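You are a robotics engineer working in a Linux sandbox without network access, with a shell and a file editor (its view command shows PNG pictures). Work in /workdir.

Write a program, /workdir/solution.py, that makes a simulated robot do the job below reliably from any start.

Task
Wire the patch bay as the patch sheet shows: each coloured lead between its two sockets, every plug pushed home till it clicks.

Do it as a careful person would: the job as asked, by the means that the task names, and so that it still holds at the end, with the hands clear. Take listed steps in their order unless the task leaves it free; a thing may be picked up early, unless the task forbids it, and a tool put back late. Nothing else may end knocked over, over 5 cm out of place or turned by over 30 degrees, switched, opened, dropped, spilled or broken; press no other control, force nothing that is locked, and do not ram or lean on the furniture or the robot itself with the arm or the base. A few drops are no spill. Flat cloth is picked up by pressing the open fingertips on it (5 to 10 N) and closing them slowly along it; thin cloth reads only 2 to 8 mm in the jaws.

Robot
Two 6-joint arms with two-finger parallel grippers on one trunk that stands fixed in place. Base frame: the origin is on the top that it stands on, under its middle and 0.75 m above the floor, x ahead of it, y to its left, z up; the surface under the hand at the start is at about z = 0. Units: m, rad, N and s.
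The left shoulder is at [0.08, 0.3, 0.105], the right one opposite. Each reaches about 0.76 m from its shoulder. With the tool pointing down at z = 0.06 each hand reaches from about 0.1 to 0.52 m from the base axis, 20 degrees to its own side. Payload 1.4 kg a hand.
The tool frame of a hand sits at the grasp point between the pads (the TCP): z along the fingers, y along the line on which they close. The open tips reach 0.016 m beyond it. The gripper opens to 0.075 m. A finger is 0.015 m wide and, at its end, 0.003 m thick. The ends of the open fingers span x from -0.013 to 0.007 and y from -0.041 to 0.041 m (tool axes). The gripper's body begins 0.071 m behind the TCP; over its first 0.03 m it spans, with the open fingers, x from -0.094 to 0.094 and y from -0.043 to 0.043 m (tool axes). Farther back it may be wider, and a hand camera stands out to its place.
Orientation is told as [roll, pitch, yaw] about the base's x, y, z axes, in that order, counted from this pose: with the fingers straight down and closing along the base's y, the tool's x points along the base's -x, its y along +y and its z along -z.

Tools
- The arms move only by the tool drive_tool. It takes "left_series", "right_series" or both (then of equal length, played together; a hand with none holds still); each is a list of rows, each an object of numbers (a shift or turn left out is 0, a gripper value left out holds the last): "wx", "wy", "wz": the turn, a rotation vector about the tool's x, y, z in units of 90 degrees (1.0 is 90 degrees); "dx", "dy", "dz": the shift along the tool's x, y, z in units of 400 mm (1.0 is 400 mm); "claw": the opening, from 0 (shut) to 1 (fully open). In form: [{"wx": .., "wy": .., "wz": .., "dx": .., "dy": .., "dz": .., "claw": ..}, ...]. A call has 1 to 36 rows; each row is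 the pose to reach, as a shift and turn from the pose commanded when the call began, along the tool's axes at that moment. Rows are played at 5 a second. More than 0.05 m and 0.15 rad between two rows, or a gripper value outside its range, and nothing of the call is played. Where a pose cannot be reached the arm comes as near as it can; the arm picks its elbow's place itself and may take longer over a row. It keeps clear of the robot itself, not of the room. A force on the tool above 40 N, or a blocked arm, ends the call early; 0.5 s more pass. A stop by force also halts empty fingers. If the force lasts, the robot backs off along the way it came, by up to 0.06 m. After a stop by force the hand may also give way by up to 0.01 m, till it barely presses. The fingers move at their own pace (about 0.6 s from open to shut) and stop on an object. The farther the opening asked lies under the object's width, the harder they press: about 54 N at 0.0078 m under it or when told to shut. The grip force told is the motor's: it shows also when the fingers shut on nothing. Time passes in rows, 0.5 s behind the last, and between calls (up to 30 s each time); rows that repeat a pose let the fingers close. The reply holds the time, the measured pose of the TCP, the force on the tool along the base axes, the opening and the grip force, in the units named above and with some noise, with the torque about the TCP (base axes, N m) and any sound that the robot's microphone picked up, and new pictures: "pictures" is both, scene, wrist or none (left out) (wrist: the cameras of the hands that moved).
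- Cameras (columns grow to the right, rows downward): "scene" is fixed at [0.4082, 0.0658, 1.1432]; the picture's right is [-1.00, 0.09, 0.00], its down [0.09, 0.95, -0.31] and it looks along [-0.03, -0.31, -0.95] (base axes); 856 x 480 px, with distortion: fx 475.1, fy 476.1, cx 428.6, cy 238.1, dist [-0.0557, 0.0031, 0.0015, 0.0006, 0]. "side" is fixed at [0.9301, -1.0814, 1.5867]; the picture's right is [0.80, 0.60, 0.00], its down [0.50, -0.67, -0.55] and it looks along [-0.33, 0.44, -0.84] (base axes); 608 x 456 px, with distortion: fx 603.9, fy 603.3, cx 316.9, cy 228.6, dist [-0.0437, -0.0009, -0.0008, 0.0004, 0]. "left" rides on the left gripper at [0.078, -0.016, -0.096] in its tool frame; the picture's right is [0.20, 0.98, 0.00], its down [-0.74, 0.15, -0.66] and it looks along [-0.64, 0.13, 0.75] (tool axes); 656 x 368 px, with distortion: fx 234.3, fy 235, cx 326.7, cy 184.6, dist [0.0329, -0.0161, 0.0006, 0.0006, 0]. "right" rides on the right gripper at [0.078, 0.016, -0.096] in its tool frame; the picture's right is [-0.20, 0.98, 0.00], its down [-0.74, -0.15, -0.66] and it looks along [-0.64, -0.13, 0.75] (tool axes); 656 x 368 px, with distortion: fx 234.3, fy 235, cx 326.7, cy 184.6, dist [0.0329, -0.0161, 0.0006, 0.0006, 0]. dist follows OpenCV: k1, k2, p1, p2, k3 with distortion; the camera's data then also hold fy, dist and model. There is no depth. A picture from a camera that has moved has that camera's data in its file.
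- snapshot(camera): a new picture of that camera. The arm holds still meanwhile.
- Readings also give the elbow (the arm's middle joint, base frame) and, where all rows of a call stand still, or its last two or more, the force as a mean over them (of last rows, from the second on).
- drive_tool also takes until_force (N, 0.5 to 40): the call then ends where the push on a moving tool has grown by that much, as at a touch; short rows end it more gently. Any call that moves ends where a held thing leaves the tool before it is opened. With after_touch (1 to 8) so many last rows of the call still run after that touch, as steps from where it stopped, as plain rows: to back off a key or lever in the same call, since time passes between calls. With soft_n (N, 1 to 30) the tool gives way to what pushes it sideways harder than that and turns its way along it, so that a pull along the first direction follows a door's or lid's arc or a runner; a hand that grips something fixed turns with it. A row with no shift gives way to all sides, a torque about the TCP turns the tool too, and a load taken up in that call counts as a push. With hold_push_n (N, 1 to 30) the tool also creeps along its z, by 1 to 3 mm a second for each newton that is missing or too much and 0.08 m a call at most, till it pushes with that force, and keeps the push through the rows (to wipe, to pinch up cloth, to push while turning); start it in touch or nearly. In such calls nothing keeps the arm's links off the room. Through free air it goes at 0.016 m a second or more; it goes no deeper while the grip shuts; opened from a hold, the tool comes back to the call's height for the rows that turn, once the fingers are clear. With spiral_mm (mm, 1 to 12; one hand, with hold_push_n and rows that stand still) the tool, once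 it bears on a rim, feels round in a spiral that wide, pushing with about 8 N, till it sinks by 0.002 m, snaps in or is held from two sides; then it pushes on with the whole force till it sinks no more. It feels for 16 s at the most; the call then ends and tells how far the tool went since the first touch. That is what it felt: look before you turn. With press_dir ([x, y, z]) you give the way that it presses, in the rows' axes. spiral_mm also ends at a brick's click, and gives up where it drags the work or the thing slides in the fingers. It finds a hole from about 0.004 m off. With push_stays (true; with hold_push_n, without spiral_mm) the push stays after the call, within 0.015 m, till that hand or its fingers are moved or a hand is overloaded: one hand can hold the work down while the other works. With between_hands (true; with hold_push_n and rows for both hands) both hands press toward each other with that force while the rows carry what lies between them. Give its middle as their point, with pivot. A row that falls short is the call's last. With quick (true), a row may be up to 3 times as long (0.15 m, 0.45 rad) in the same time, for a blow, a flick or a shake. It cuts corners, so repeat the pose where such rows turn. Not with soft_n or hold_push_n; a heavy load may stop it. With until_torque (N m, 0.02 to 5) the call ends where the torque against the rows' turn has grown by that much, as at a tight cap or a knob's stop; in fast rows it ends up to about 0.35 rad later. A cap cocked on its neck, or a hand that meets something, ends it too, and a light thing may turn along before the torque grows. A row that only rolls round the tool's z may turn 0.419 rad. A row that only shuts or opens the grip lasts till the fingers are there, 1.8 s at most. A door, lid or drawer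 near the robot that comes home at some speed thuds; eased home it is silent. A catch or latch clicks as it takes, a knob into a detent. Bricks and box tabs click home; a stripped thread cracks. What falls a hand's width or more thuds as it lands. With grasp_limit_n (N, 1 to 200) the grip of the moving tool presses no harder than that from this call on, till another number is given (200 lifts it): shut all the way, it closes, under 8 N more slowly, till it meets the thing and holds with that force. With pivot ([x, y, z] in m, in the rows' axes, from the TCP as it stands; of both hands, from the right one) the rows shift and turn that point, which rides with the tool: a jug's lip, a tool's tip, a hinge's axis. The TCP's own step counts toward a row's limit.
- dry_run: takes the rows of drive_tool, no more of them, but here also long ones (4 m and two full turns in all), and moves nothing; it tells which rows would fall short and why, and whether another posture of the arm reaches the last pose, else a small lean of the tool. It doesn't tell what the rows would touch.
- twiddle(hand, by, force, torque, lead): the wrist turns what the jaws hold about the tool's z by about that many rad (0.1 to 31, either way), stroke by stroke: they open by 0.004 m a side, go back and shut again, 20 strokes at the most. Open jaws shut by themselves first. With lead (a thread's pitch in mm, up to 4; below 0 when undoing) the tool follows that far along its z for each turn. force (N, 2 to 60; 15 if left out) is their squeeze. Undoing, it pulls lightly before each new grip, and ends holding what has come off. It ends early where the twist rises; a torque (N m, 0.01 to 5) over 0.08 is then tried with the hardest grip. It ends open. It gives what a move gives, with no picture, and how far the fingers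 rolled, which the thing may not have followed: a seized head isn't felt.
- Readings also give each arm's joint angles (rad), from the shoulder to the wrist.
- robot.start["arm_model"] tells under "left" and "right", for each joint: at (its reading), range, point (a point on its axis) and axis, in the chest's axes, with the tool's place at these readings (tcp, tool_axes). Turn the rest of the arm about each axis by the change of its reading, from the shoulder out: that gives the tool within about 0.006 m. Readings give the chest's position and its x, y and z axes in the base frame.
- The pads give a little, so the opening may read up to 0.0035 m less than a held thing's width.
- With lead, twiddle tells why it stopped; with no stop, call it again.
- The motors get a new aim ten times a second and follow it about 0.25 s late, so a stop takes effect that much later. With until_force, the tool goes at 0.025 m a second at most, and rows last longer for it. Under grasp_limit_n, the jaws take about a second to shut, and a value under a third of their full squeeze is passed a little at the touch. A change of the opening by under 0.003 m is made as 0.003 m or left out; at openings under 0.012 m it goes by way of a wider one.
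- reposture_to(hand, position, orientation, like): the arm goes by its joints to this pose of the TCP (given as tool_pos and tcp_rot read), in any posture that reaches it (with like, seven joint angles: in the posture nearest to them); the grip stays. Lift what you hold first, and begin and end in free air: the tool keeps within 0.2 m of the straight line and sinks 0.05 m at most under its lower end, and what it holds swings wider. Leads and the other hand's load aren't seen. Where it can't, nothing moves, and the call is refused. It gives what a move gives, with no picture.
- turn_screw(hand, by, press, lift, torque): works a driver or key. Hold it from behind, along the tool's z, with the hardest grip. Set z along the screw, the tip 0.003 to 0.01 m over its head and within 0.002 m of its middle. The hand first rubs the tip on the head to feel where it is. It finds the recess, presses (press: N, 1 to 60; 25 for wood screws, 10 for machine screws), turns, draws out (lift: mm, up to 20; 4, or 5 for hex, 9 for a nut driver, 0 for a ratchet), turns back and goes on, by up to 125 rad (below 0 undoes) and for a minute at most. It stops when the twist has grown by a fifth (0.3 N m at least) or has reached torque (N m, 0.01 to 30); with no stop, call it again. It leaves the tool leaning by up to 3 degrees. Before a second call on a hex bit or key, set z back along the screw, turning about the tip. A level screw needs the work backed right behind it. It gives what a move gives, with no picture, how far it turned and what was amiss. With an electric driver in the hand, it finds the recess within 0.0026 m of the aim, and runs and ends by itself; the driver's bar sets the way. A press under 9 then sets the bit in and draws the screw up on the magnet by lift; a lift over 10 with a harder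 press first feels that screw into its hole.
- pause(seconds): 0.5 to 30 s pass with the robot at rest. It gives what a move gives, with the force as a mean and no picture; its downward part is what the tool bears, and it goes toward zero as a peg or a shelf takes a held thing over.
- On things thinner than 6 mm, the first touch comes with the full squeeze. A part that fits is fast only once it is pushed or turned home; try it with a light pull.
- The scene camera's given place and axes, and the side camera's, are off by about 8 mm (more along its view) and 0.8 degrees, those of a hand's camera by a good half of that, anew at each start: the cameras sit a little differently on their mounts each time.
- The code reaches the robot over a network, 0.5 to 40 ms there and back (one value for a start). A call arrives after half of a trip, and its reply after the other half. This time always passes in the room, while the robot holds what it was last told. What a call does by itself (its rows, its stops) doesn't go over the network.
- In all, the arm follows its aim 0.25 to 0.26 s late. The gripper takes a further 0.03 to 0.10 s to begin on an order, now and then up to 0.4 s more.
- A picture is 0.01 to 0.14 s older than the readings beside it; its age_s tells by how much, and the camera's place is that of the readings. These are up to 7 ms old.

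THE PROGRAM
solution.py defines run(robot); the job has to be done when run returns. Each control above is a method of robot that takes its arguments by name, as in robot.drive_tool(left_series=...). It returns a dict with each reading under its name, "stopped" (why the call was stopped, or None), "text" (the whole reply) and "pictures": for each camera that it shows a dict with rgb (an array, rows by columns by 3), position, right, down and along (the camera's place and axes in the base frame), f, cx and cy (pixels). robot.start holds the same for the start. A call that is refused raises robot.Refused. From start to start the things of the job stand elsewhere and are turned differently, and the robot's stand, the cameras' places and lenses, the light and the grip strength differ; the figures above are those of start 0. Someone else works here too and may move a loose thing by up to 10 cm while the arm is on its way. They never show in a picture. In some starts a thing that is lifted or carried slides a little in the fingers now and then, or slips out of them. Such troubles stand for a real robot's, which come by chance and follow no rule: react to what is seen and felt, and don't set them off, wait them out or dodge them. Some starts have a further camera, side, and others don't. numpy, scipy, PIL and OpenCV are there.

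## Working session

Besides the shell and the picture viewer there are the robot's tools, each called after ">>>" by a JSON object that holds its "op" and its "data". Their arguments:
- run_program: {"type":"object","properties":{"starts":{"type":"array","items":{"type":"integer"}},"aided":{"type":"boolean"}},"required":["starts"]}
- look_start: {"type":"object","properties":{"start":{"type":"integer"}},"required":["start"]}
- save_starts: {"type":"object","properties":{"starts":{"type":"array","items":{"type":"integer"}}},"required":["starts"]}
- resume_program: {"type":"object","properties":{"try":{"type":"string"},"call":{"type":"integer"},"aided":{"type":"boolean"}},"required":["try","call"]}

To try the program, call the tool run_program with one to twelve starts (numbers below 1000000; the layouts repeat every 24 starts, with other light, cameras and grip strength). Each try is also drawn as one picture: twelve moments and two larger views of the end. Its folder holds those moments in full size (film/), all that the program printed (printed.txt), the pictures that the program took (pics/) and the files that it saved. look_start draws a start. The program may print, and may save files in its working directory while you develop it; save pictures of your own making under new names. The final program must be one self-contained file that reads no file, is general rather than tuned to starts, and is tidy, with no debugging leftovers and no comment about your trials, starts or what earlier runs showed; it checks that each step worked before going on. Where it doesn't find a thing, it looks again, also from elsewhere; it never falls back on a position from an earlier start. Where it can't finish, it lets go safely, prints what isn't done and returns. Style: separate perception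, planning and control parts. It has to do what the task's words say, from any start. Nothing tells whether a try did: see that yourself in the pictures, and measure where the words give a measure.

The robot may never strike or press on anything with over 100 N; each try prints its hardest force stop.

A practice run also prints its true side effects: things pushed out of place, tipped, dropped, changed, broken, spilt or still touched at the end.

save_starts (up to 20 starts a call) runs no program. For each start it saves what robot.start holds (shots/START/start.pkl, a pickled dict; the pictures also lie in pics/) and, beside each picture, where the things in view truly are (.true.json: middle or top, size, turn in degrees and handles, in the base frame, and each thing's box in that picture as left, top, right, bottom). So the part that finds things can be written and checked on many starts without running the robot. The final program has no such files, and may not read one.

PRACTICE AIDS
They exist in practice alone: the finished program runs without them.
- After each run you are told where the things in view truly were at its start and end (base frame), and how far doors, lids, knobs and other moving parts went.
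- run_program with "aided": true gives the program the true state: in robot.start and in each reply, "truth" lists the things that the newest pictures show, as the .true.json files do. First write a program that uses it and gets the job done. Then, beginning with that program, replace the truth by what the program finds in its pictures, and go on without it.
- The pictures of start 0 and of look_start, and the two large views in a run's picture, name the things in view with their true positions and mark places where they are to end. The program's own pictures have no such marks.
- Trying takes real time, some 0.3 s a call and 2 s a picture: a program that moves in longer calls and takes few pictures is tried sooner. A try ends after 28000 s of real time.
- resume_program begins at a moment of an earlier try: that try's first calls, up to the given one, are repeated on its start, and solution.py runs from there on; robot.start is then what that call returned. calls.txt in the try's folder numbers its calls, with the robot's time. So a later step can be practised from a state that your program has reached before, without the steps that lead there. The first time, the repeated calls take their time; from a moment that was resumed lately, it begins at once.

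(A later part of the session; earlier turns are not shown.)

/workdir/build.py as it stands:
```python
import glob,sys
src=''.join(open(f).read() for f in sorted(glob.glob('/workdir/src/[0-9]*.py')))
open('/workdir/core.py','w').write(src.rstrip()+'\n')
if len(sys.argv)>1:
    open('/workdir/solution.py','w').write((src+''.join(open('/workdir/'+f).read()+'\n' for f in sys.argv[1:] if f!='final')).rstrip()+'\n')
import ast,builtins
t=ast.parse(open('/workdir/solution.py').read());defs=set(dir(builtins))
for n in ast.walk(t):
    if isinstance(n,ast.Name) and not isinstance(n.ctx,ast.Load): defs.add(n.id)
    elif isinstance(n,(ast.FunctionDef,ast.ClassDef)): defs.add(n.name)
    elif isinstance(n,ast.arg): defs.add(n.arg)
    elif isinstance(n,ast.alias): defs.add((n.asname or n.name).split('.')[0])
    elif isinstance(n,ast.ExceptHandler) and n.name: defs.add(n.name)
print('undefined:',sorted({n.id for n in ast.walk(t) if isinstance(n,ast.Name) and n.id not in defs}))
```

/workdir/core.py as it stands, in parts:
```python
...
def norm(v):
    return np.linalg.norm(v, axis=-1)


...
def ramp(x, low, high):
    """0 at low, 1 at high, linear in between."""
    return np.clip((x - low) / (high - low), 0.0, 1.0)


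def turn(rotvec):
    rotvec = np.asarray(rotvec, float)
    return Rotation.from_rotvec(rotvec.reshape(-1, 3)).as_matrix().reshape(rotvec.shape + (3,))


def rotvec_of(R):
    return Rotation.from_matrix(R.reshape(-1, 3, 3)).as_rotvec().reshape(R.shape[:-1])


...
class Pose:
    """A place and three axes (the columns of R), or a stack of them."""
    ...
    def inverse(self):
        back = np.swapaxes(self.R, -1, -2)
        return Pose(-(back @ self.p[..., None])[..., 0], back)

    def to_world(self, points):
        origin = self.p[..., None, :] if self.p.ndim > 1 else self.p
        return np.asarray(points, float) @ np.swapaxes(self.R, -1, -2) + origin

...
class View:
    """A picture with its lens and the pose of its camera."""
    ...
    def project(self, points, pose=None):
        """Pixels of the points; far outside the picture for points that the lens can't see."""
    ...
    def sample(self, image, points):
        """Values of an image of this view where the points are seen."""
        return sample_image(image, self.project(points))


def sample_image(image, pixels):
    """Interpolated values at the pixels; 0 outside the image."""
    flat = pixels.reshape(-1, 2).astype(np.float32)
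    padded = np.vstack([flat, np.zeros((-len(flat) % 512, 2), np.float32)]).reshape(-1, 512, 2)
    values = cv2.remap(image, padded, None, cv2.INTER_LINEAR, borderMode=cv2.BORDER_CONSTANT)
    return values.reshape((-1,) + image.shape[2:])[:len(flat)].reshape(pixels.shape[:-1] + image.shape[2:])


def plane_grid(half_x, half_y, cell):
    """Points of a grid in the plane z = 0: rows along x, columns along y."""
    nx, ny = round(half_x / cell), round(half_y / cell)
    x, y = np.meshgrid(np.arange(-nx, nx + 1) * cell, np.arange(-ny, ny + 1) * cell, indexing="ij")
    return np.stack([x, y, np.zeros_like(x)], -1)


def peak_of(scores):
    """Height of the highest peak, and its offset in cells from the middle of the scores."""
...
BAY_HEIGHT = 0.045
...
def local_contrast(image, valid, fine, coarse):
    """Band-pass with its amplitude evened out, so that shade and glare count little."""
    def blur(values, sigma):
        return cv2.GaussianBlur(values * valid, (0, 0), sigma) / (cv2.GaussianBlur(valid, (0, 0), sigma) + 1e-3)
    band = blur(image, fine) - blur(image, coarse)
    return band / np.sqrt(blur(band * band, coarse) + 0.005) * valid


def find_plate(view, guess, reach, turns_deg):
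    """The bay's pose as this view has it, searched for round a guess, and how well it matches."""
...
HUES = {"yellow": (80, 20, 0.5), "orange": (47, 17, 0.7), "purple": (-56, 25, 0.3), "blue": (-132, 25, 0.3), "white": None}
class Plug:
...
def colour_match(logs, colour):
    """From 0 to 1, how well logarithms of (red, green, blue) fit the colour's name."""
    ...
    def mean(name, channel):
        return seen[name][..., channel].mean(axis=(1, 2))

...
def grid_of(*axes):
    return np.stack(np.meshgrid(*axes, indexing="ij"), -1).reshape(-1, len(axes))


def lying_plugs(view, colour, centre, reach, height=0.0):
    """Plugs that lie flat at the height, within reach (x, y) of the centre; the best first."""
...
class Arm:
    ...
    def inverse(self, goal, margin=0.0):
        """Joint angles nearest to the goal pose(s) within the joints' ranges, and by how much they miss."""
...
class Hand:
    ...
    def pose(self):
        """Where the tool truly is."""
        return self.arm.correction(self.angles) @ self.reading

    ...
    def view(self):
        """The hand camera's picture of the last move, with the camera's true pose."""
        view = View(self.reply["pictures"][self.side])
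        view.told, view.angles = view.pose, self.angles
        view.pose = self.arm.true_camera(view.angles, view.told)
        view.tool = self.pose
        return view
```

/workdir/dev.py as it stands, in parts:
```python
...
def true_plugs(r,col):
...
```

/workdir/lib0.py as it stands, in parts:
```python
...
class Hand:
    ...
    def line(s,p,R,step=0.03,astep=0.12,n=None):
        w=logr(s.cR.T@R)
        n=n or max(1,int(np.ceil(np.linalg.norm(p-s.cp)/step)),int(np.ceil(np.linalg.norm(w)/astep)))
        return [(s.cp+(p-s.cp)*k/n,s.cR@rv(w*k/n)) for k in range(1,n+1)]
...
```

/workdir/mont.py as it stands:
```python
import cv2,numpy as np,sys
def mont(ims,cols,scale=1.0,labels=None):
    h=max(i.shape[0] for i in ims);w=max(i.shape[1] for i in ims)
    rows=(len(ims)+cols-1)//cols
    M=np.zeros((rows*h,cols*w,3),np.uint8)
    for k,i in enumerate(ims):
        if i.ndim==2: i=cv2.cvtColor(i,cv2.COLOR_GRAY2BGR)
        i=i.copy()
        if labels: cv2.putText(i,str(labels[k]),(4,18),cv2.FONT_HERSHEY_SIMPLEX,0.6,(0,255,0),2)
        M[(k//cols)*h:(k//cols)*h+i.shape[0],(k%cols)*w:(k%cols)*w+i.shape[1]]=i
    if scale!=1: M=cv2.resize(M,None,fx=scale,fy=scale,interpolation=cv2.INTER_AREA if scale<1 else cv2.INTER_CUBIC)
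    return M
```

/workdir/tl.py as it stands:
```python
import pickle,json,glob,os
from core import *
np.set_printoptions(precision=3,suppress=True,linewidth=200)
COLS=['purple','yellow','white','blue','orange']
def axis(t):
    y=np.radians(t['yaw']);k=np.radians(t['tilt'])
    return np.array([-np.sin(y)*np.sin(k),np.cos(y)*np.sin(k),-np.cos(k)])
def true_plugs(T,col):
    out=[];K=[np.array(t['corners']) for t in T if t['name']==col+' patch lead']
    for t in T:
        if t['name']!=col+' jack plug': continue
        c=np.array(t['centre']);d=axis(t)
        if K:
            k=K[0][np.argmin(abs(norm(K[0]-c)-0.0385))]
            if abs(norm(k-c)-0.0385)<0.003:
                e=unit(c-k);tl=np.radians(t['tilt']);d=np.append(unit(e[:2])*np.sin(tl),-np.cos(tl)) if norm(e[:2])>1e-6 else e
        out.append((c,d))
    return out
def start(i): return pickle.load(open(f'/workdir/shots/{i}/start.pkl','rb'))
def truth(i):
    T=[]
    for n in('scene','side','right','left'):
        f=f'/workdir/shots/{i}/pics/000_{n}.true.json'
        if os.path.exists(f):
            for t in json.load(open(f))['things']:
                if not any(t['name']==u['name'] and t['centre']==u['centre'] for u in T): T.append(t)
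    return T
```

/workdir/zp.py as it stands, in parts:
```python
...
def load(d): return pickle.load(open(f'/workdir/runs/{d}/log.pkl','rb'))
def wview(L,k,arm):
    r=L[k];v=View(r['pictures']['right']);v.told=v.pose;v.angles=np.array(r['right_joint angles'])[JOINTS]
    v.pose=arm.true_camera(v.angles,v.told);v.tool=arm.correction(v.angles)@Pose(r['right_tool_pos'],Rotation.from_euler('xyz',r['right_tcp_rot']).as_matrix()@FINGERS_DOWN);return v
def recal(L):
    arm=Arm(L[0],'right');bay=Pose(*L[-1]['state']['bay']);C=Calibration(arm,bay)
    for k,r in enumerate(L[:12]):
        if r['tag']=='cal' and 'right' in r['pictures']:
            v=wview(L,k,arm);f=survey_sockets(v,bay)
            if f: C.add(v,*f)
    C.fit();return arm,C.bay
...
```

View /workdir/runs/023_start0/film.png

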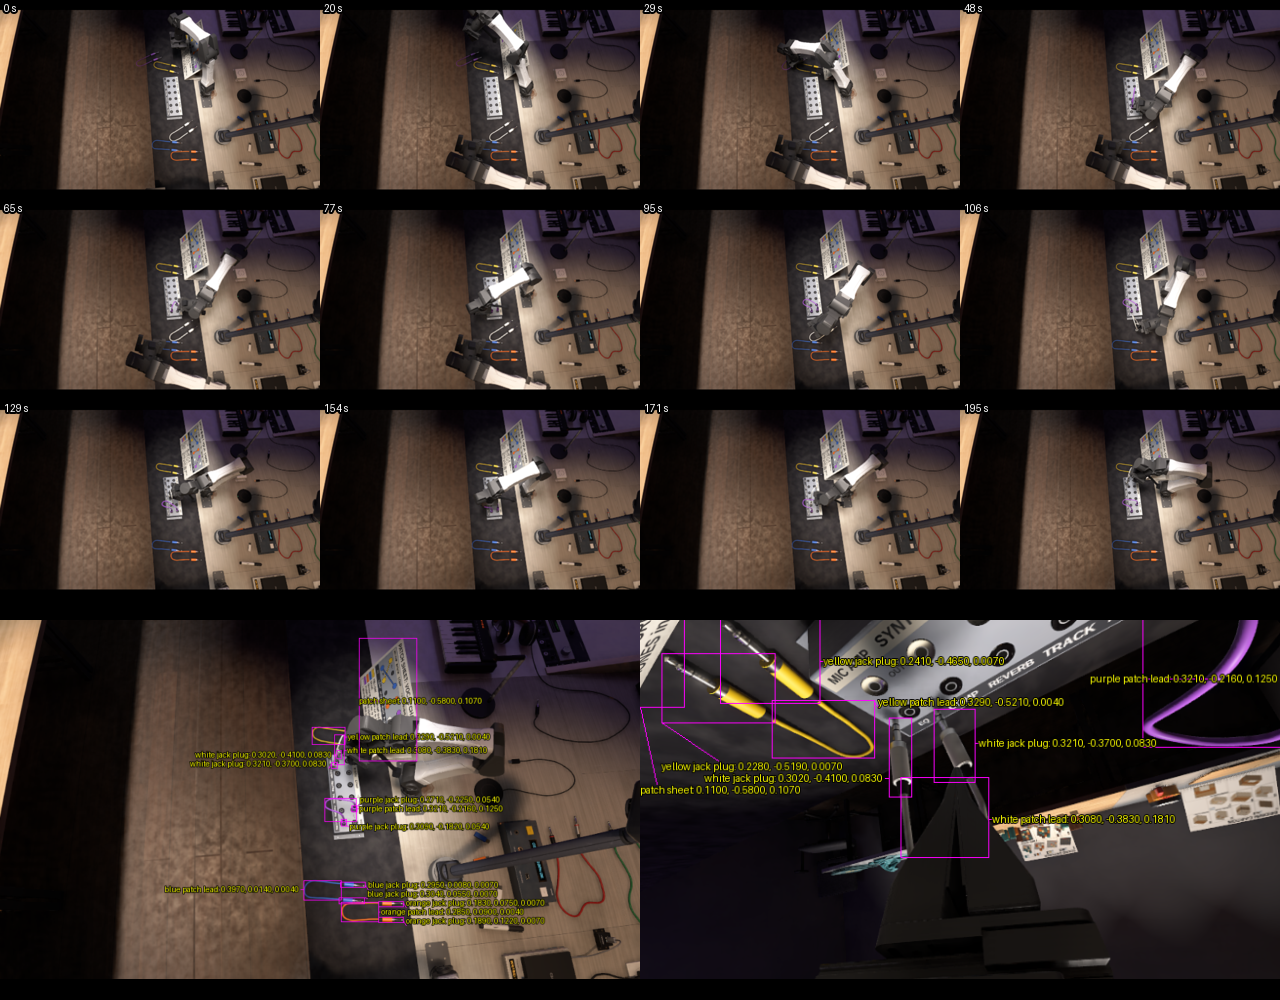

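```bash
cd /workdir; cat > t14.py <<'E'
from zp import *
ims=[];lab=[]
for s in (1,2,4,5,7,8):
    L=load(f'024_start{s}');v=View(L[8]['pictures']['scene'])
    c=v.project(np.array([0.11,-0.56,0.1])).astype(int)
    im=np.pad(v.rgb,((100,100),(100,100),(0,0)))[c[1]+100-95:c[1]+100+95,c[0]+100-70:c[0]+100+70,::-1]
    ims.append(cv2.resize(np.rot90(im,-1),None,fx=2.6,fy=2.6,interpolation=cv2.INTER_CUBIC));lab.append(s)
    print(s,v.pose.p,v.focal,[ (t['centre'],t.get('yaw'),t.get('size'),t.get('tilt')) for t in L[8].get('truth',[]) if 'sheet' in t['name']])
cv2.imwrite('v/a.png',mont(ims,3,1,lab))
E
python3 t14.py
```

```text
1 [0.452 0.345 1.399] [613.1 614.4] []
2 [ 0.487 -0.489  1.5  ] [574.3 575.5] []
4 [0.615 0.068 1.106] [499.7 500.8] []
5 [ 0.659 -0.235  1.136] [613.1 614.4] []
7 [0.362 0.172 1.498] [570.9 572.1] []
8 [ 0.812 -0.378  1.428] [613.1 614.4] []
```

View /workdir/v/a.png

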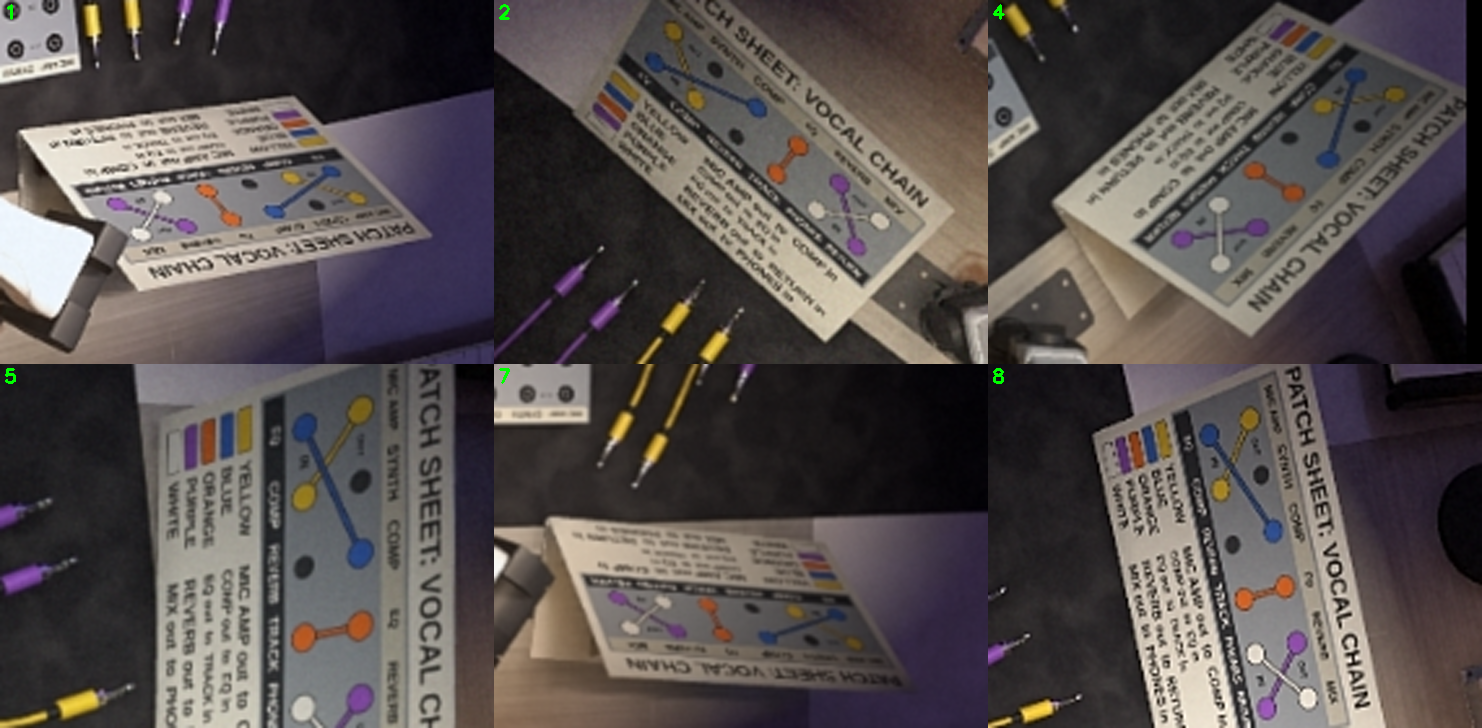

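```bash
cd /workdir; cat > t14.py <<'E'
from zp import *
ims=[];lab=[]
for s in (4,8):
    L=load(f'024_start{s}');v=View(L[8]['pictures']['scene'])
    T=[t for t in truth(s) if 'sheet' in t['name']][0];print(T)
    B=[t for t in truth(s) if 'bay' in t['name']];print(B)
    seen,sc=find_plate(v,Pose([0.3,-0.25,BAY_HEIGHT]),0.2,range(-6,7,1));bay=Pose([0.29,-0.2905+0.05*(s==8),0.045]);v.pose=bay@seen.inverse()@v.pose
    F=Pose([*T['centre'][:2],0],turn([0,0,np.radians(T['yaw']-90)]))
    lean=np.arctan2(0.0765,0.213)
    face=F@Pose([0,0,0.213],turn([0,np.pi/2-lean,0]))
    g=plane_grid(0.125,0.19,0.0005)+[0.113,0,0]
    im=v.sample(v.rgb,face.to_world(g))[...,::-1].copy()
    for k in range(0,230,20): cv2.putText(im,str(k),(0,int((k+12)*2)+4),0,0.35,(0,255,0));cv2.line(im,(22,(k+12)*2),(32,(k+12)*2),(0,255,0))
    for k in range(-160,170,20): cv2.putText(im,str(k),((k+190)*2-12,10),0,0.35,(0,255,0));cv2.line(im,((k+190)*2,12),((k+190)*2,20),(0,255,0))
    ims.append(im);lab.append(s)
L=load('024_start4');ims+=[L[k]['pictures']['right']['rgb'][::-1,::-1,::-1] for k in (12,13)];lab+=['w12','w13']
cv2.imwrite('v/a.png',mont(ims,2,1))
E
python3 t14.py
```

```text
{'name': 'patch sheet', 'centre': [0.096, -0.593, 0.107], 'size': [0.34, 0.153, 0.213], 'yaw': 95.0, 'tilt': 0, 'foot_top_z': [0.0, 0.213], 'box': [420, -8, 522, 159]}
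[]
{'name': 'patch sheet', 'centre': [0.102, -0.546, 0.107], 'size': [0.34, 0.153, 0.213], 'yaw': 89.0, 'tilt': 0, 'foot_top_z': [0.0, 0.213], 'box': [206, 93, 373, 206]}
[]
```

View /workdir/v/a.png

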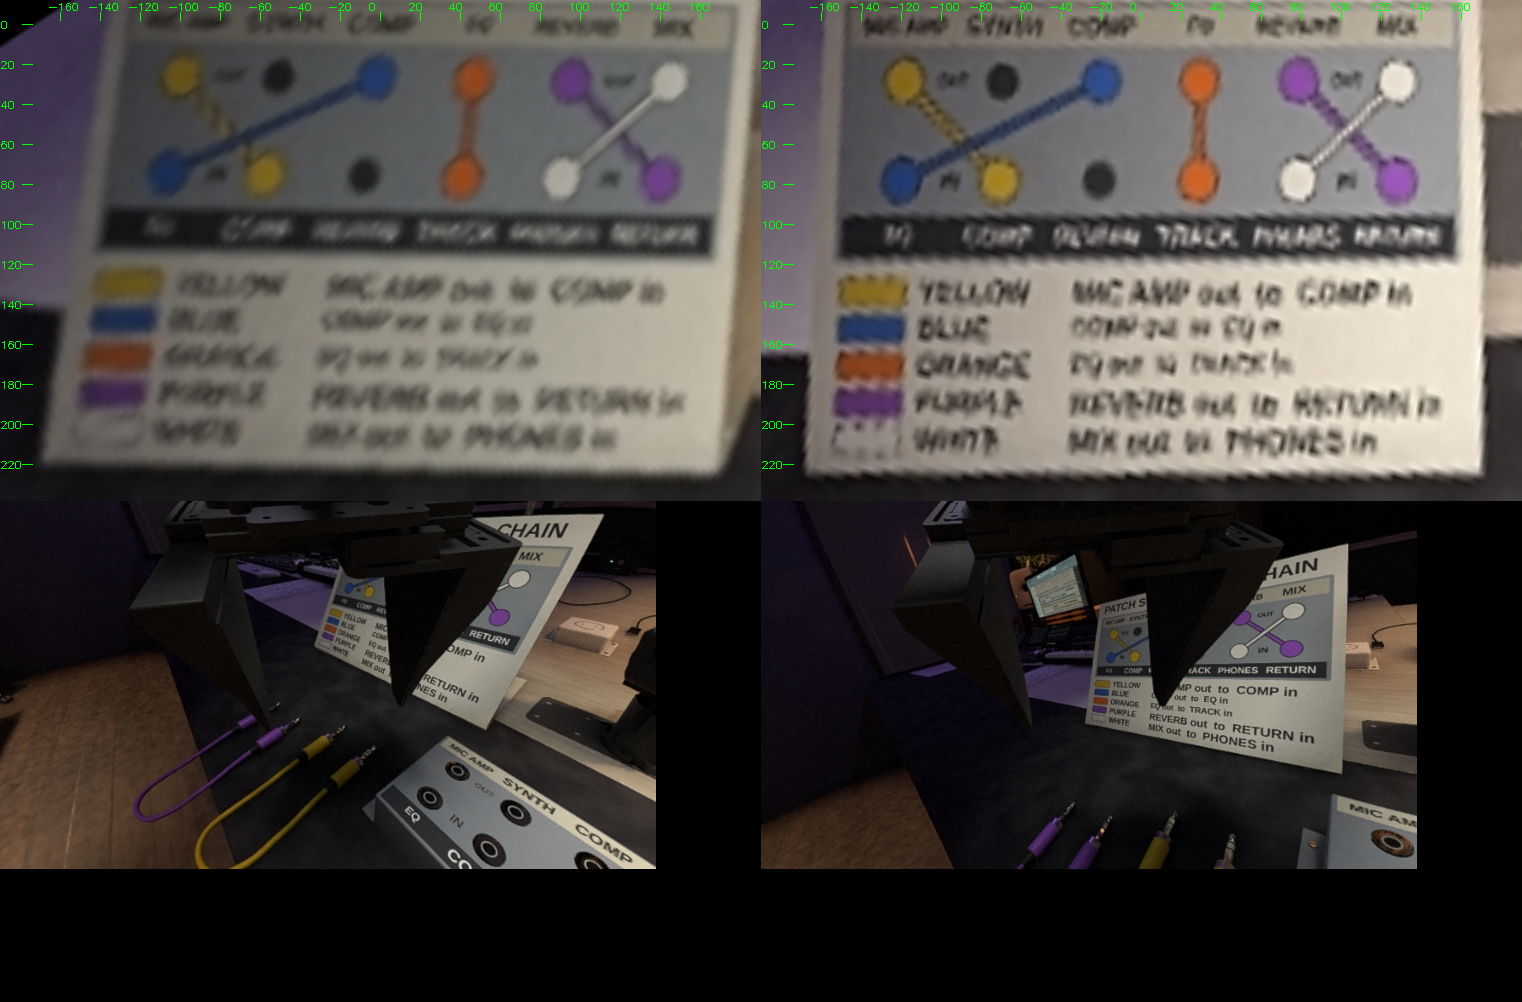

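```bash
cd /workdir; cat > t14.py <<'E'
from zp import *
L=load('024_start4');arm,bay=recal(L);v=wview(L,13,arm)
px=np.array([[1085,722],[1342,772],[1348,544],[1097,596]])-[761,501];px=np.array([655,367])-px
def face(x): return Pose([x[0],x[1],0],turn([0,0,x[2]])@turn([0,-np.pi/2-x[3],0]))
def err(x): return (v.project(face(x).to_world([[0,-0.17,0],[0,0.17,0],[x[4],0.17,0],[x[4],-0.17,0]]))-px).ravel()
r=least_squares(err,[0.17,-0.59,0.1,0.4,0.24]);x=r.x;print(x,np.degrees(x[2:4]),r.fun,x[4]*np.cos(x[3]),x[4]*np.sin(x[3]))
ims=[]
for s in (4,8):
    L=load(f'024_start{s}');v=View(L[8]['pictures']['scene'])
    T=[t for t in truth(s) if 'sheet' in t['name']][0]
    seen,sc=find_plate(v,Pose([0.3,-0.25,BAY_HEIGHT]),0.2,range(-6,7,1));bay=Pose([0.29,-0.2905+0.05*(s==8),0.045]);v.pose=bay@seen.inverse()@v.pose
    a=np.radians(T['yaw']-90);c=np.array(T['centre'][:2])+0.0765*np.array([np.cos(a),np.sin(a)]);print(c)
    g=plane_grid(0.14,0.19,0.0005)[::-1]+[0.12,0,0]
    im=v.sample(v.rgb,face([*c,a,x[3]]).to_world(g))[...,::-1].copy()
    for k in range(0,250,20): cv2.putText(im,str(k),(0,int((260-k)*2)+4),0,0.35,(0,255,0));cv2.line(im,(22,(260-k)*2),(32,(260-k)*2),(0,255,0))
    for k in range(-160,170,20): cv2.putText(im,str(k),((k+190)*2-12,10),0,0.35,(0,255,0));cv2.line(im,((k+190)*2,12),((k+190)*2,20),(0,255,0))
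    ims.append(im)
cv2.imwrite('v/a.png',mont(ims,2,1))
E
python3 t14.py
```

```text
[ 0.162 -0.586  0.095  0.449  0.245] [ 5.465 25.743] [-3.26  -2.906  0.326 -0.614  1.656  3.674 -1.334 -6.777] 0.22092654890289742 0.10652807169408729
[ 0.172 -0.586]
[ 0.178 -0.547]
```

View /workdir/v/a.png

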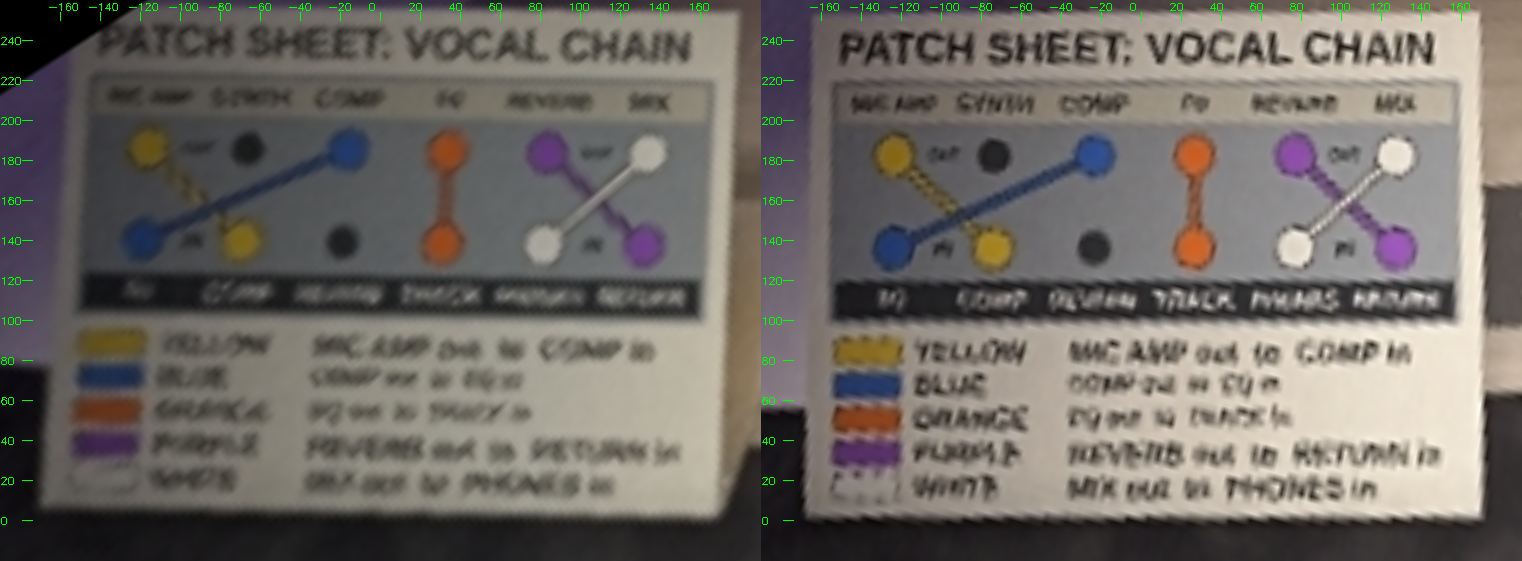

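```bash
cd /workdir; sed -i 's/face(\[\*c,a,x\[3\]\])/face([*c,a,np.radians(35)])/; s/plane_grid(0.14,0.19,0.0005)\[::-1\]+\[0.12,0,0\]/plane_grid(0.15,0.19,0.0005)[::-1]+[0.13,0,0]/; s/(260-k)/(280-k)/g; s/range(0,250,20)/range(0,270,20)/' t14.py; python3 t14.py
```

```text
[ 0.162 -0.586  0.095  0.449  0.245] [ 5.465 25.743] [-3.26  -2.906  0.326 -0.614  1.656  3.674 -1.334 -6.777] 0.22092654890289742 0.10652807169408729
[ 0.172 -0.586]
[ 0.178 -0.547]
```

View /workdir/v/a.png

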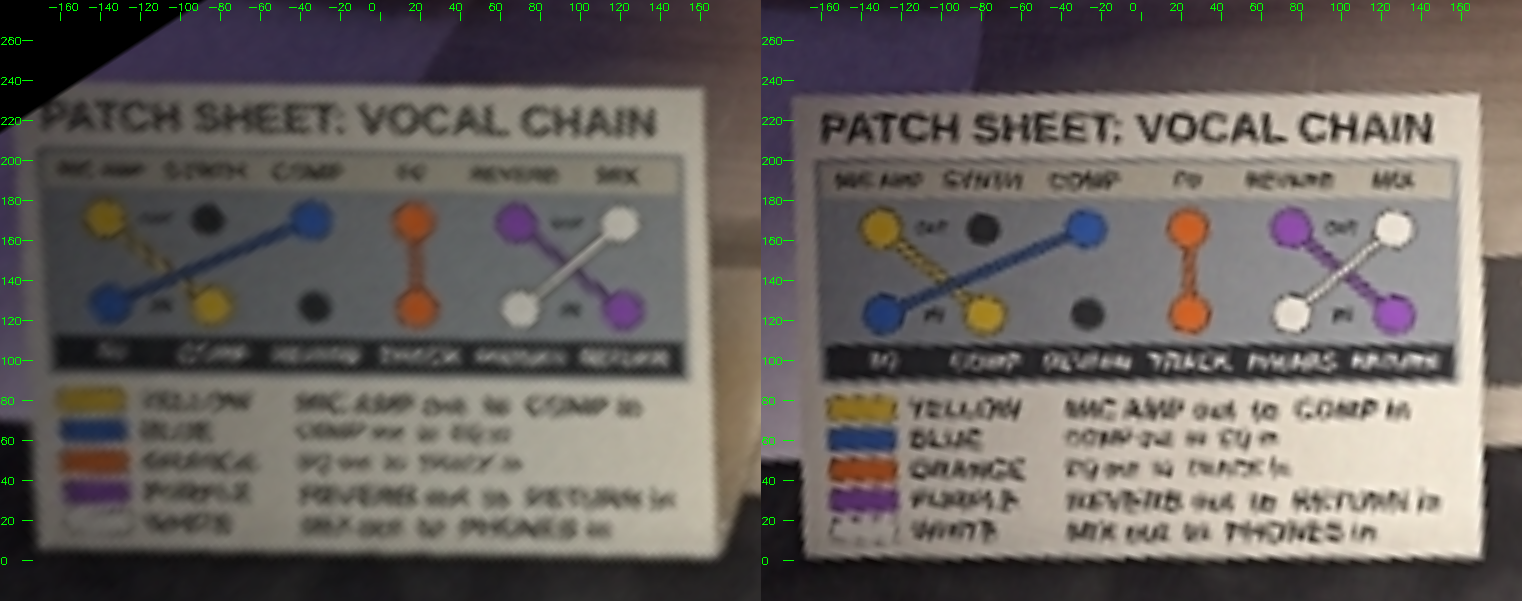

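```bash
cd /workdir; cat > src/35_sheet.py <<'E'
# =============================================================================
# Perception: the patch sheet
# =============================================================================

# The card's face has x up the card and y to the reader's right; its stand has x toward the reader.
CARD_LEAN, CARD_LENGTH, CARD_HALF_WIDTH, STAND_DEPTH = np.radians(30), 0.245, 0.17, 0.153
CARD_FACE = Pose(np.zeros(3), turn([0, -np.pi / 2 - CARD_LEAN, 0]))
CARD_DOTS = np.array([[0.174 - 0.045 * row, (column - 2.5) * 0.051, 0.0] for row in range(2) for column in range(6)])


def card_look(points):
    """Rough brightness of the card at points of its face, whatever wiring it shows."""
    up, aside = points[..., 0] * 1000, abs(points[..., 1]) * 1000
    panel = np.interp(up, [93, 96, 112, 115, 189, 191, 208, 212], [1, -0.4, -0.4, 0.35, 0.35, 0.8, 0.7, 1])
    return np.where(up < 0, -0.4, np.where(aside < 158, panel, 1.0)).astype(np.float32)


def find_card(view, guess, reach, turns_deg, cell):
    """The pose of the card's stand, searched for within reach (x, y) of a guess, and how well it matches."""
    middle = np.array([0.112, 0.0, 0.0])
    look = card_look(plane_grid(0.124, 0.166, cell) + middle)
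    look = local_contrast(look, np.ones_like(look), 0.7, 0.02 / cell)
    grid = plane_grid(0.124 + 2 * cell, 0.166 + reach[1], cell) + middle
    best = (-1.0, guess)
    for angle, ahead in grid_of(np.radians(turns_deg), np.arange(-reach[0], reach[0] + 1e-6, 2 * cell)):
        face = guess @ Pose(np.zeros(3), turn([0, 0, angle])) @ Pose([ahead, 0, 0]) @ CARD_FACE
        pixels = view.project(face.to_world(grid))
        valid = np.floor(sample_image(view.open, pixels) + 1e-3)
        seen = local_contrast(sample_image(view.grey, pixels), valid, 0.7, 0.02 / cell)
        score, cells = peak_of(cv2.matchTemplate(seen, look, cv2.TM_CCORR) / np.sum(look * look))
        if score > best[0]:
            best = (score, face @ Pose(np.append(cells * cell, 0)) @ CARD_FACE.inverse())
    return best[1], best[0]


def dot_colours(view, stand):
    """For each dot of the diagram, how well it fits each colour or is blank; nothing where it is hidden."""
    face = stand @ CARD_FACE
    angles = np.radians(np.arange(0, 360, 30))
    circle = np.column_stack([np.cos(angles), np.sin(angles), 0 * angles])
    shifts = plane_grid(0.006, 0.008, 0.002).reshape(-1, 1, 1, 3)
    inner, outer = (face.to_world(shifts + CARD_DOTS[:, None] + radius * circle) for radius in (0.005, 0.0135))
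    logs = np.median(view.sample(view.logs, inner), axis=2) - np.median(view.sample(view.logs, outer), axis=2)
    best = np.argmax(norm(view.sample(view.logs, inner) - np.median(view.sample(view.logs, outer), axis=2, keepdims=True))
                     .min(axis=2).clip(0, 0.6).sum(axis=1))
    logs, shown = logs[best], view.sample(view.open, inner[best]).min(axis=1) > 0.9
    light, plain = logs.mean(axis=1), colour_match(logs, "grey")
    fits = [colour_match(logs, colour) if HUES[colour] else plain * ramp(light, 0.05, 0.25) for colour in HUES]
    return np.column_stack(fits + [plain * ramp(light, -0.15, -0.4)]) * shown[:, None]


def wiring_of(fits):
    """The two sockets of each colour, if every dot is clear and the dots pair up."""
    ranked = np.sort(fits, axis=1)
    pairs = {colour: np.flatnonzero(fits.argmax(axis=1) == i).tolist() for i, colour in enumerate(HUES)}
    pairs = {colour: tuple(pair) for colour, pair in pairs.items() if pair}
    clear = (ranked[:, -1] > 2 * ranked[:, -2] + 0.25).all() and all(len(pair) == 2 for pair in pairs.values())
    return pairs if clear and pairs else None


def survey_card(view, around):
    """The pose of the card's stand somewhere round a place, and the colours of its dots, or None."""
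    stand, score = find_card(view, Pose(around * [1, 1, 0]), (0.25, 0.45), range(-40, 41, 8), 0.008)
    for reach, swing, cell in ((0.024, 3.0, 0.004), (0.008, 1.0, 0.002)):
        level = Pose(stand.p * [1, 1, 0], stand.R)
        stand, score = find_card(view, level, (reach, reach), swing * np.arange(-3, 4), cell)
    return (Pose(stand.p * [1, 1, 0], stand.R), dot_colours(view, stand)) if score > 0.3 else None


E
python3 build.py final; cat > t15.py <<'E'
from zp import *
import time
for s in (1,2,4,5,7,8,10,11,14,16):
    L=load(f'024_start{s}');v=View(L[8]['pictures']['scene'])
    T=[t for t in truth(s) if 'sheet' in t['name']]
    seen,sc=find_plate(v,Pose([0.3,-0.25,BAY_HEIGHT]),0.2,range(-6,7,1));bay=Pose([0.29,-0.2905+0.05*(s==8),0.045]);v.pose=bay@seen.inverse()@v.pose
    t=time.time();f=survey_card(v,bay.p+[-0.1,-0.1,0])
    if f:
        st,fit=f;print(s,round(time.time()-t,1),st.to_world([-0.0765,0,0]),round(np.degrees(rotvec_of(st.R)[2])+90,1),'corner',st.to_world([0,0.17,0])[:2],[(t['centre'],t['yaw']) for t in T],round(find_card(v,st,(0.004,0.004),[0],0.002)[1],2),wiring_of(fit),fit.max(1).min().round(2))
    else: print(s,None)
E
python3 t15.py
```

```text
undefined: []
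1 0.3 [ 0.1   -0.531  0.   ] 86.0 corner [ 0.189 -0.367] [] 0.61 {'yellow': (0, 7), 'orange': (3, 9), 'purple': (4, 11), 'blue': (2, 6), 'white': (5, 10)} 0.57
2 0.3 [ 0.073 -0.556  0.   ] 85.0 corner [ 0.164 -0.393] [] 0.64 {'yellow': (0, 7), 'orange': (3, 9), 'purple': (4, 11), 'blue': (2, 6), 'white': (5, 10)} 0.82
4 0.3 [ 0.094 -0.593  0.   ] 95.0 corner [ 0.156 -0.417] [([0.096, -0.593, 0.107], 95.0)] 0.66 {'yellow': (0, 7), 'orange': (3, 9), 'purple': (4, 11), 'blue': (2, 6), 'white': (5, 10)} 0.83
5 0.3 [ 0.056 -0.531  0.   ] 84.0 corner [ 0.15 -0.37] [] 0.61 {'yellow': (0, 7), 'orange': (3, 9), 'purple': (4, 11), 'blue': (2, 6), 'white': (5, 10)} 1.0
7 0.3 [ 0.045 -0.56   0.   ] 84.0 corner [ 0.139 -0.399] [] 0.55 {'yellow': (0, 7), 'orange': (3, 9), 'purple': (4, 11), 'blue': (2, 6), 'white': (5, 10)} 0.4
8 0.3 [ 0.103 -0.546  0.   ] 89.0 corner [ 0.182 -0.377] [([0.102, -0.546, 0.107], 89.0)] 0.61 {'yellow': (0, 7), 'orange': (3, 9), 'purple': (4, 11), 'blue': (2, 6), 'white': (5, 10)} 0.96
10 0.3 [ 0.05  -0.547  0.   ] 77.0 corner [ 0.162 -0.399] [] 0.56 {'yellow': (0, 7), 'orange': (3, 9), 'purple': (4, 11), 'blue': (2, 6), 'white': (5, 10)} 0.6
11 0.3 [ 0.062 -0.574  0.   ] 100.0 corner [ 0.108 -0.394] [] 0.6 {'yellow': (0, 7), 'orange': (3, 9), 'purple': (4, 11), 'blue': (2, 6), 'white': (5, 10)} 1.0
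14 0.3 [ 0.024 -0.555  0.   ] 117.0 corner [ 0.015 -0.369] [([0.027, -0.557, 0.107], 118.0)] 0.55 {'yellow': (0, 7), 'orange': (3, 9), 'purple': (4, 11), 'blue': (2, 6), 'white': (5, 10)} 1.0
16 0.3 [ 0.099 -0.557  0.   ] 87.0 corner [ 0.184 -0.391] [] 0.64 {'yellow': (0, 7), 'orange': (3, 9), 'purple': (4, 11), 'blue': (2, 6), 'white': (5, 10)} 0.5
```

```bash
cd /workdir; cat > t16.py <<'E'
from zp import *
import time
bad=0
for s in range(24):
    S=start(s);v=View(S['pictures']['scene']);T=truth(s)
    seen,sc=find_plate(v,Pose([0.3,-0.25,BAY_HEIGHT]),0.2,range(-6,7,1));bay=Pose([0.29,-0.2905+0.05*(s==8),0.045]);v.pose=bay@seen.inverse()@v.pose
    f=survey_card(v,bay.p+[-0.1,-0.1,0]);o=f'{s} '+(f'corner {f[0].to_world([0,0.17,0])[:2]} {round(np.degrees(rotvec_of(f[0].R)[2]))} {"ok" if wiring_of(f[1]) else "--"}' if f else 'nocard')
    for col in COLS:
        P=lying_plugs(v,col,(0.30,-0.22),(0.17,0.52));tp=true_plugs(T,col)
        o+=f' |{col[0]}'
        for p in P[:3]:
            e=min([norm(p.middle-c) for c,d in tp] or [9]);o+=f' {p.score:.2f}'+('*' if e<0.015 else '~' if e<0.045 else 'x')
    print(o)
L=load('023_start0');print([k for k in L[49].keys()],L[49].get('heard'),L[49]['text'][-200:])
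E
python3 t16.py; ls runs/023_start0/pics | head -8; head -5 runs/023_start0/calls.txt | cut -c1-200; df -h /workdir | tail -1
```

```text
0 nocard |p 0.97* 0.95* |y 0.99* 0.96* |w 1.06* 1.03~ |b 0.95* 0.91* |o 0.88* 0.84*
1 nocard |p 0.95* 0.79~ |y 0.97* |w 1.07* 0.90x |b 0.98* 0.96* |o 0.92* 0.92*
2 corner [ 0.164 -0.393] -5 ok |p 0.90* 0.90* |y 0.99* 0.98* 0.83x |w 0.83x 0.78x |b 0.91* 0.83* |o 0.90* 0.88*
3 corner [ 0.192 -0.434] -12 ok |p 0.97* 0.94* |y 0.98* 0.95* |w 0.84x |b 0.87* 0.82* |o 0.91* 0.91* 0.73x
4 corner [ 0.293 -0.038] 0 -- |p 0.88* 0.87* 0.77x |y 0.99* 0.95* |w 1.08* 1.07~ |b 0.91* 0.85* |o 0.97* 0.94*
5 corner [ 0.15  -0.372] -6 ok |p 0.92* 0.92* |y 1.00* 0.99* |w 1.04* 1.03~ |b 0.94* 0.91* |o 0.94* 0.93* 0.75x
6 corner [ 0.117 -0.391] -1 -- |p 0.96* 0.93* |y 1.01* 0.98* 0.87x |w 1.07~ 1.07* |b 0.94* 0.93* |o 0.99* 0.98* 0.80~
7 corner [ 0.139 -0.4  ] -6 ok |p 0.95* 0.94* |y 0.79x 0.79x 0.79x |w 0.83x |b 0.91* 0.89* |o 0.97* 0.94* 0.77x
8 corner [ 0.182 -0.374] 0 -- |p 0.91* 0.90* |y 1.02* 0.99* |w 1.08~ 1.07~ |b 0.95* 0.94* |o 0.97* 0.97*
9 corner [ 0.337 -0.202] -1 -- |p 0.95* 0.92* 0.78~ |y 0.98* 0.98* |w 1.04* 1.04* |b 0.89* 0.89* |o 0.88* 0.87*
10 corner [ 0.162 -0.399] -13 ok |p 0.96* 0.96* |y 1.00* 1.00* |w 0.90x 0.85x |b 0.87* 0.85* |o 0.95* 0.94*
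11 corner [ 0.108 -0.394] 10 ok |p 0.98* 0.94* |y 1.02* 0.97* |w 0.99* 0.97* |b 0.91* |o 0.72x
12 corner [ 0.146 -0.416] 2 ok |p 0.88* 0.87* 0.74x |y 1.00* 0.99* |w 1.04~ 1.03* |b 0.92* 0.90* |o 0.86* 0.85*
13 corner [ 0.294 -0.116] 0 -- |p 0.93* 0.88* |y 0.97* 0.96* 0.84~ |w 1.06~ 1.05* |b 0.95* 0.93* |o 0.97* 0.96* 0.75x
14 corner [ 0.3   -0.102] -1 -- |p 0.91* 0.89* 0.76~ |y 0.93* 0.88* |w 1.00* 0.98* |b 0.92* 0.92* |o 0.75* 0.69x
15 corner [ 0.186 -0.41 ] -4 -- |p 0.94* 0.88* |y 0.93* 0.88* 0.80x |w 0.78x 0.77x 0.75x |b 0.80* 0.67~ 0.67x |o 0.60x 0.57* 0.54x
16 corner [ 0.338 -0.06 ] 0 -- |p 0.93* 0.92* |y 0.97* |w 0.87x 0.83x |b 0.95* 0.82~ |o 0.84* 0.83*
17 corner [ 0.291 -0.146] -1 -- |p 0.96* 0.93* 0.78~ |y 0.99* 0.97* 0.82~ |w 1.08~ 1.07~ |b 0.89* 0.87* |o 0.95* 0.95*
18 corner [ 0.162 -0.475] -10 -- |p 0.96* 0.92* 0.74~ |y 0.96* 0.80x |w 0.85x 0.73x |b 0.82* 0.80* |o 0.97* 0.95*
19 corner [ 0.161 -0.402] -4 -- |p 0.93* 0.91* 0.81~ |y 0.85* |w 1.04~ 0.83x |b 0.96* 0.94* |o 0.98* 0.95*
20 corner [ 0.165 -0.398] -8 -- |p 0.96* 0.94* |y 1.02* 0.81~ |w 1.11* 1.09* |b 0.97* 0.96* |o 0.95* 0.93*
21 corner [ 0.136 -0.366] -3 ok |p 0.94* 0.94* |y 1.02* 1.00* |w 0.88x 0.83x |b 0.96* 0.95* |o 0.91* 0.84*
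22 corner [ 0.189 -0.406] -2 ok |p 0.95* 0.94* |y |w 1.06* 0.83x |b 0.97* 0.95* |o 0.96* 0.91*
23 corner [ 0.161 -0.383] 3 ok |p 0.88* 0.88* 0.78x |y 1.00* 1.00* |w 0.81x 0.79x |b 0.88* 0.86* |o 0.96* 0.95* 0.80~
['stopped', 'text', 'clock', 'left_tool_pos', 'left_tcp_rot', 'left_force', 'left_wrist_torque', 'left_width', 'left_grasp_force', 'left_joint angles', 'left_elbow', 'right_tool_pos', 'right_tcp_rot', 'right_force', 'right_wrist_torque', 'right_width', 'right_grasp_force', 'right_joint angles', 'right_elbow', "right joints allow a turn about the tool's z of", 'chest position', 'chest axes', 'heard', 'truth', 'pictures', 'tag', 'side', 'cmd', 'cal', 'state'] snap 79]
right joints allow a turn about the tool's z of: [1.571, -2.618]
chest position: [-0.0001, -0.0001, 0.105]
chest axes: [[1.0, 0.0, 0.0002], [0.0, 1.0, -0.0001], [-0.0002, 0.0001, 1.0]]
heard: snap
000_left.json
000_left.png
000_right.json
000_right.png
000_scene.json
000_scene.png
000_side.json
000_side.png
1 1.5 s drive_tool
2 4.0 s drive_tool
3 6.2 s drive_tool
4 8.3 s drive_tool
5 10.2 s drive_tool
/dev/vda        252G  3.4G   78G   5% /
```

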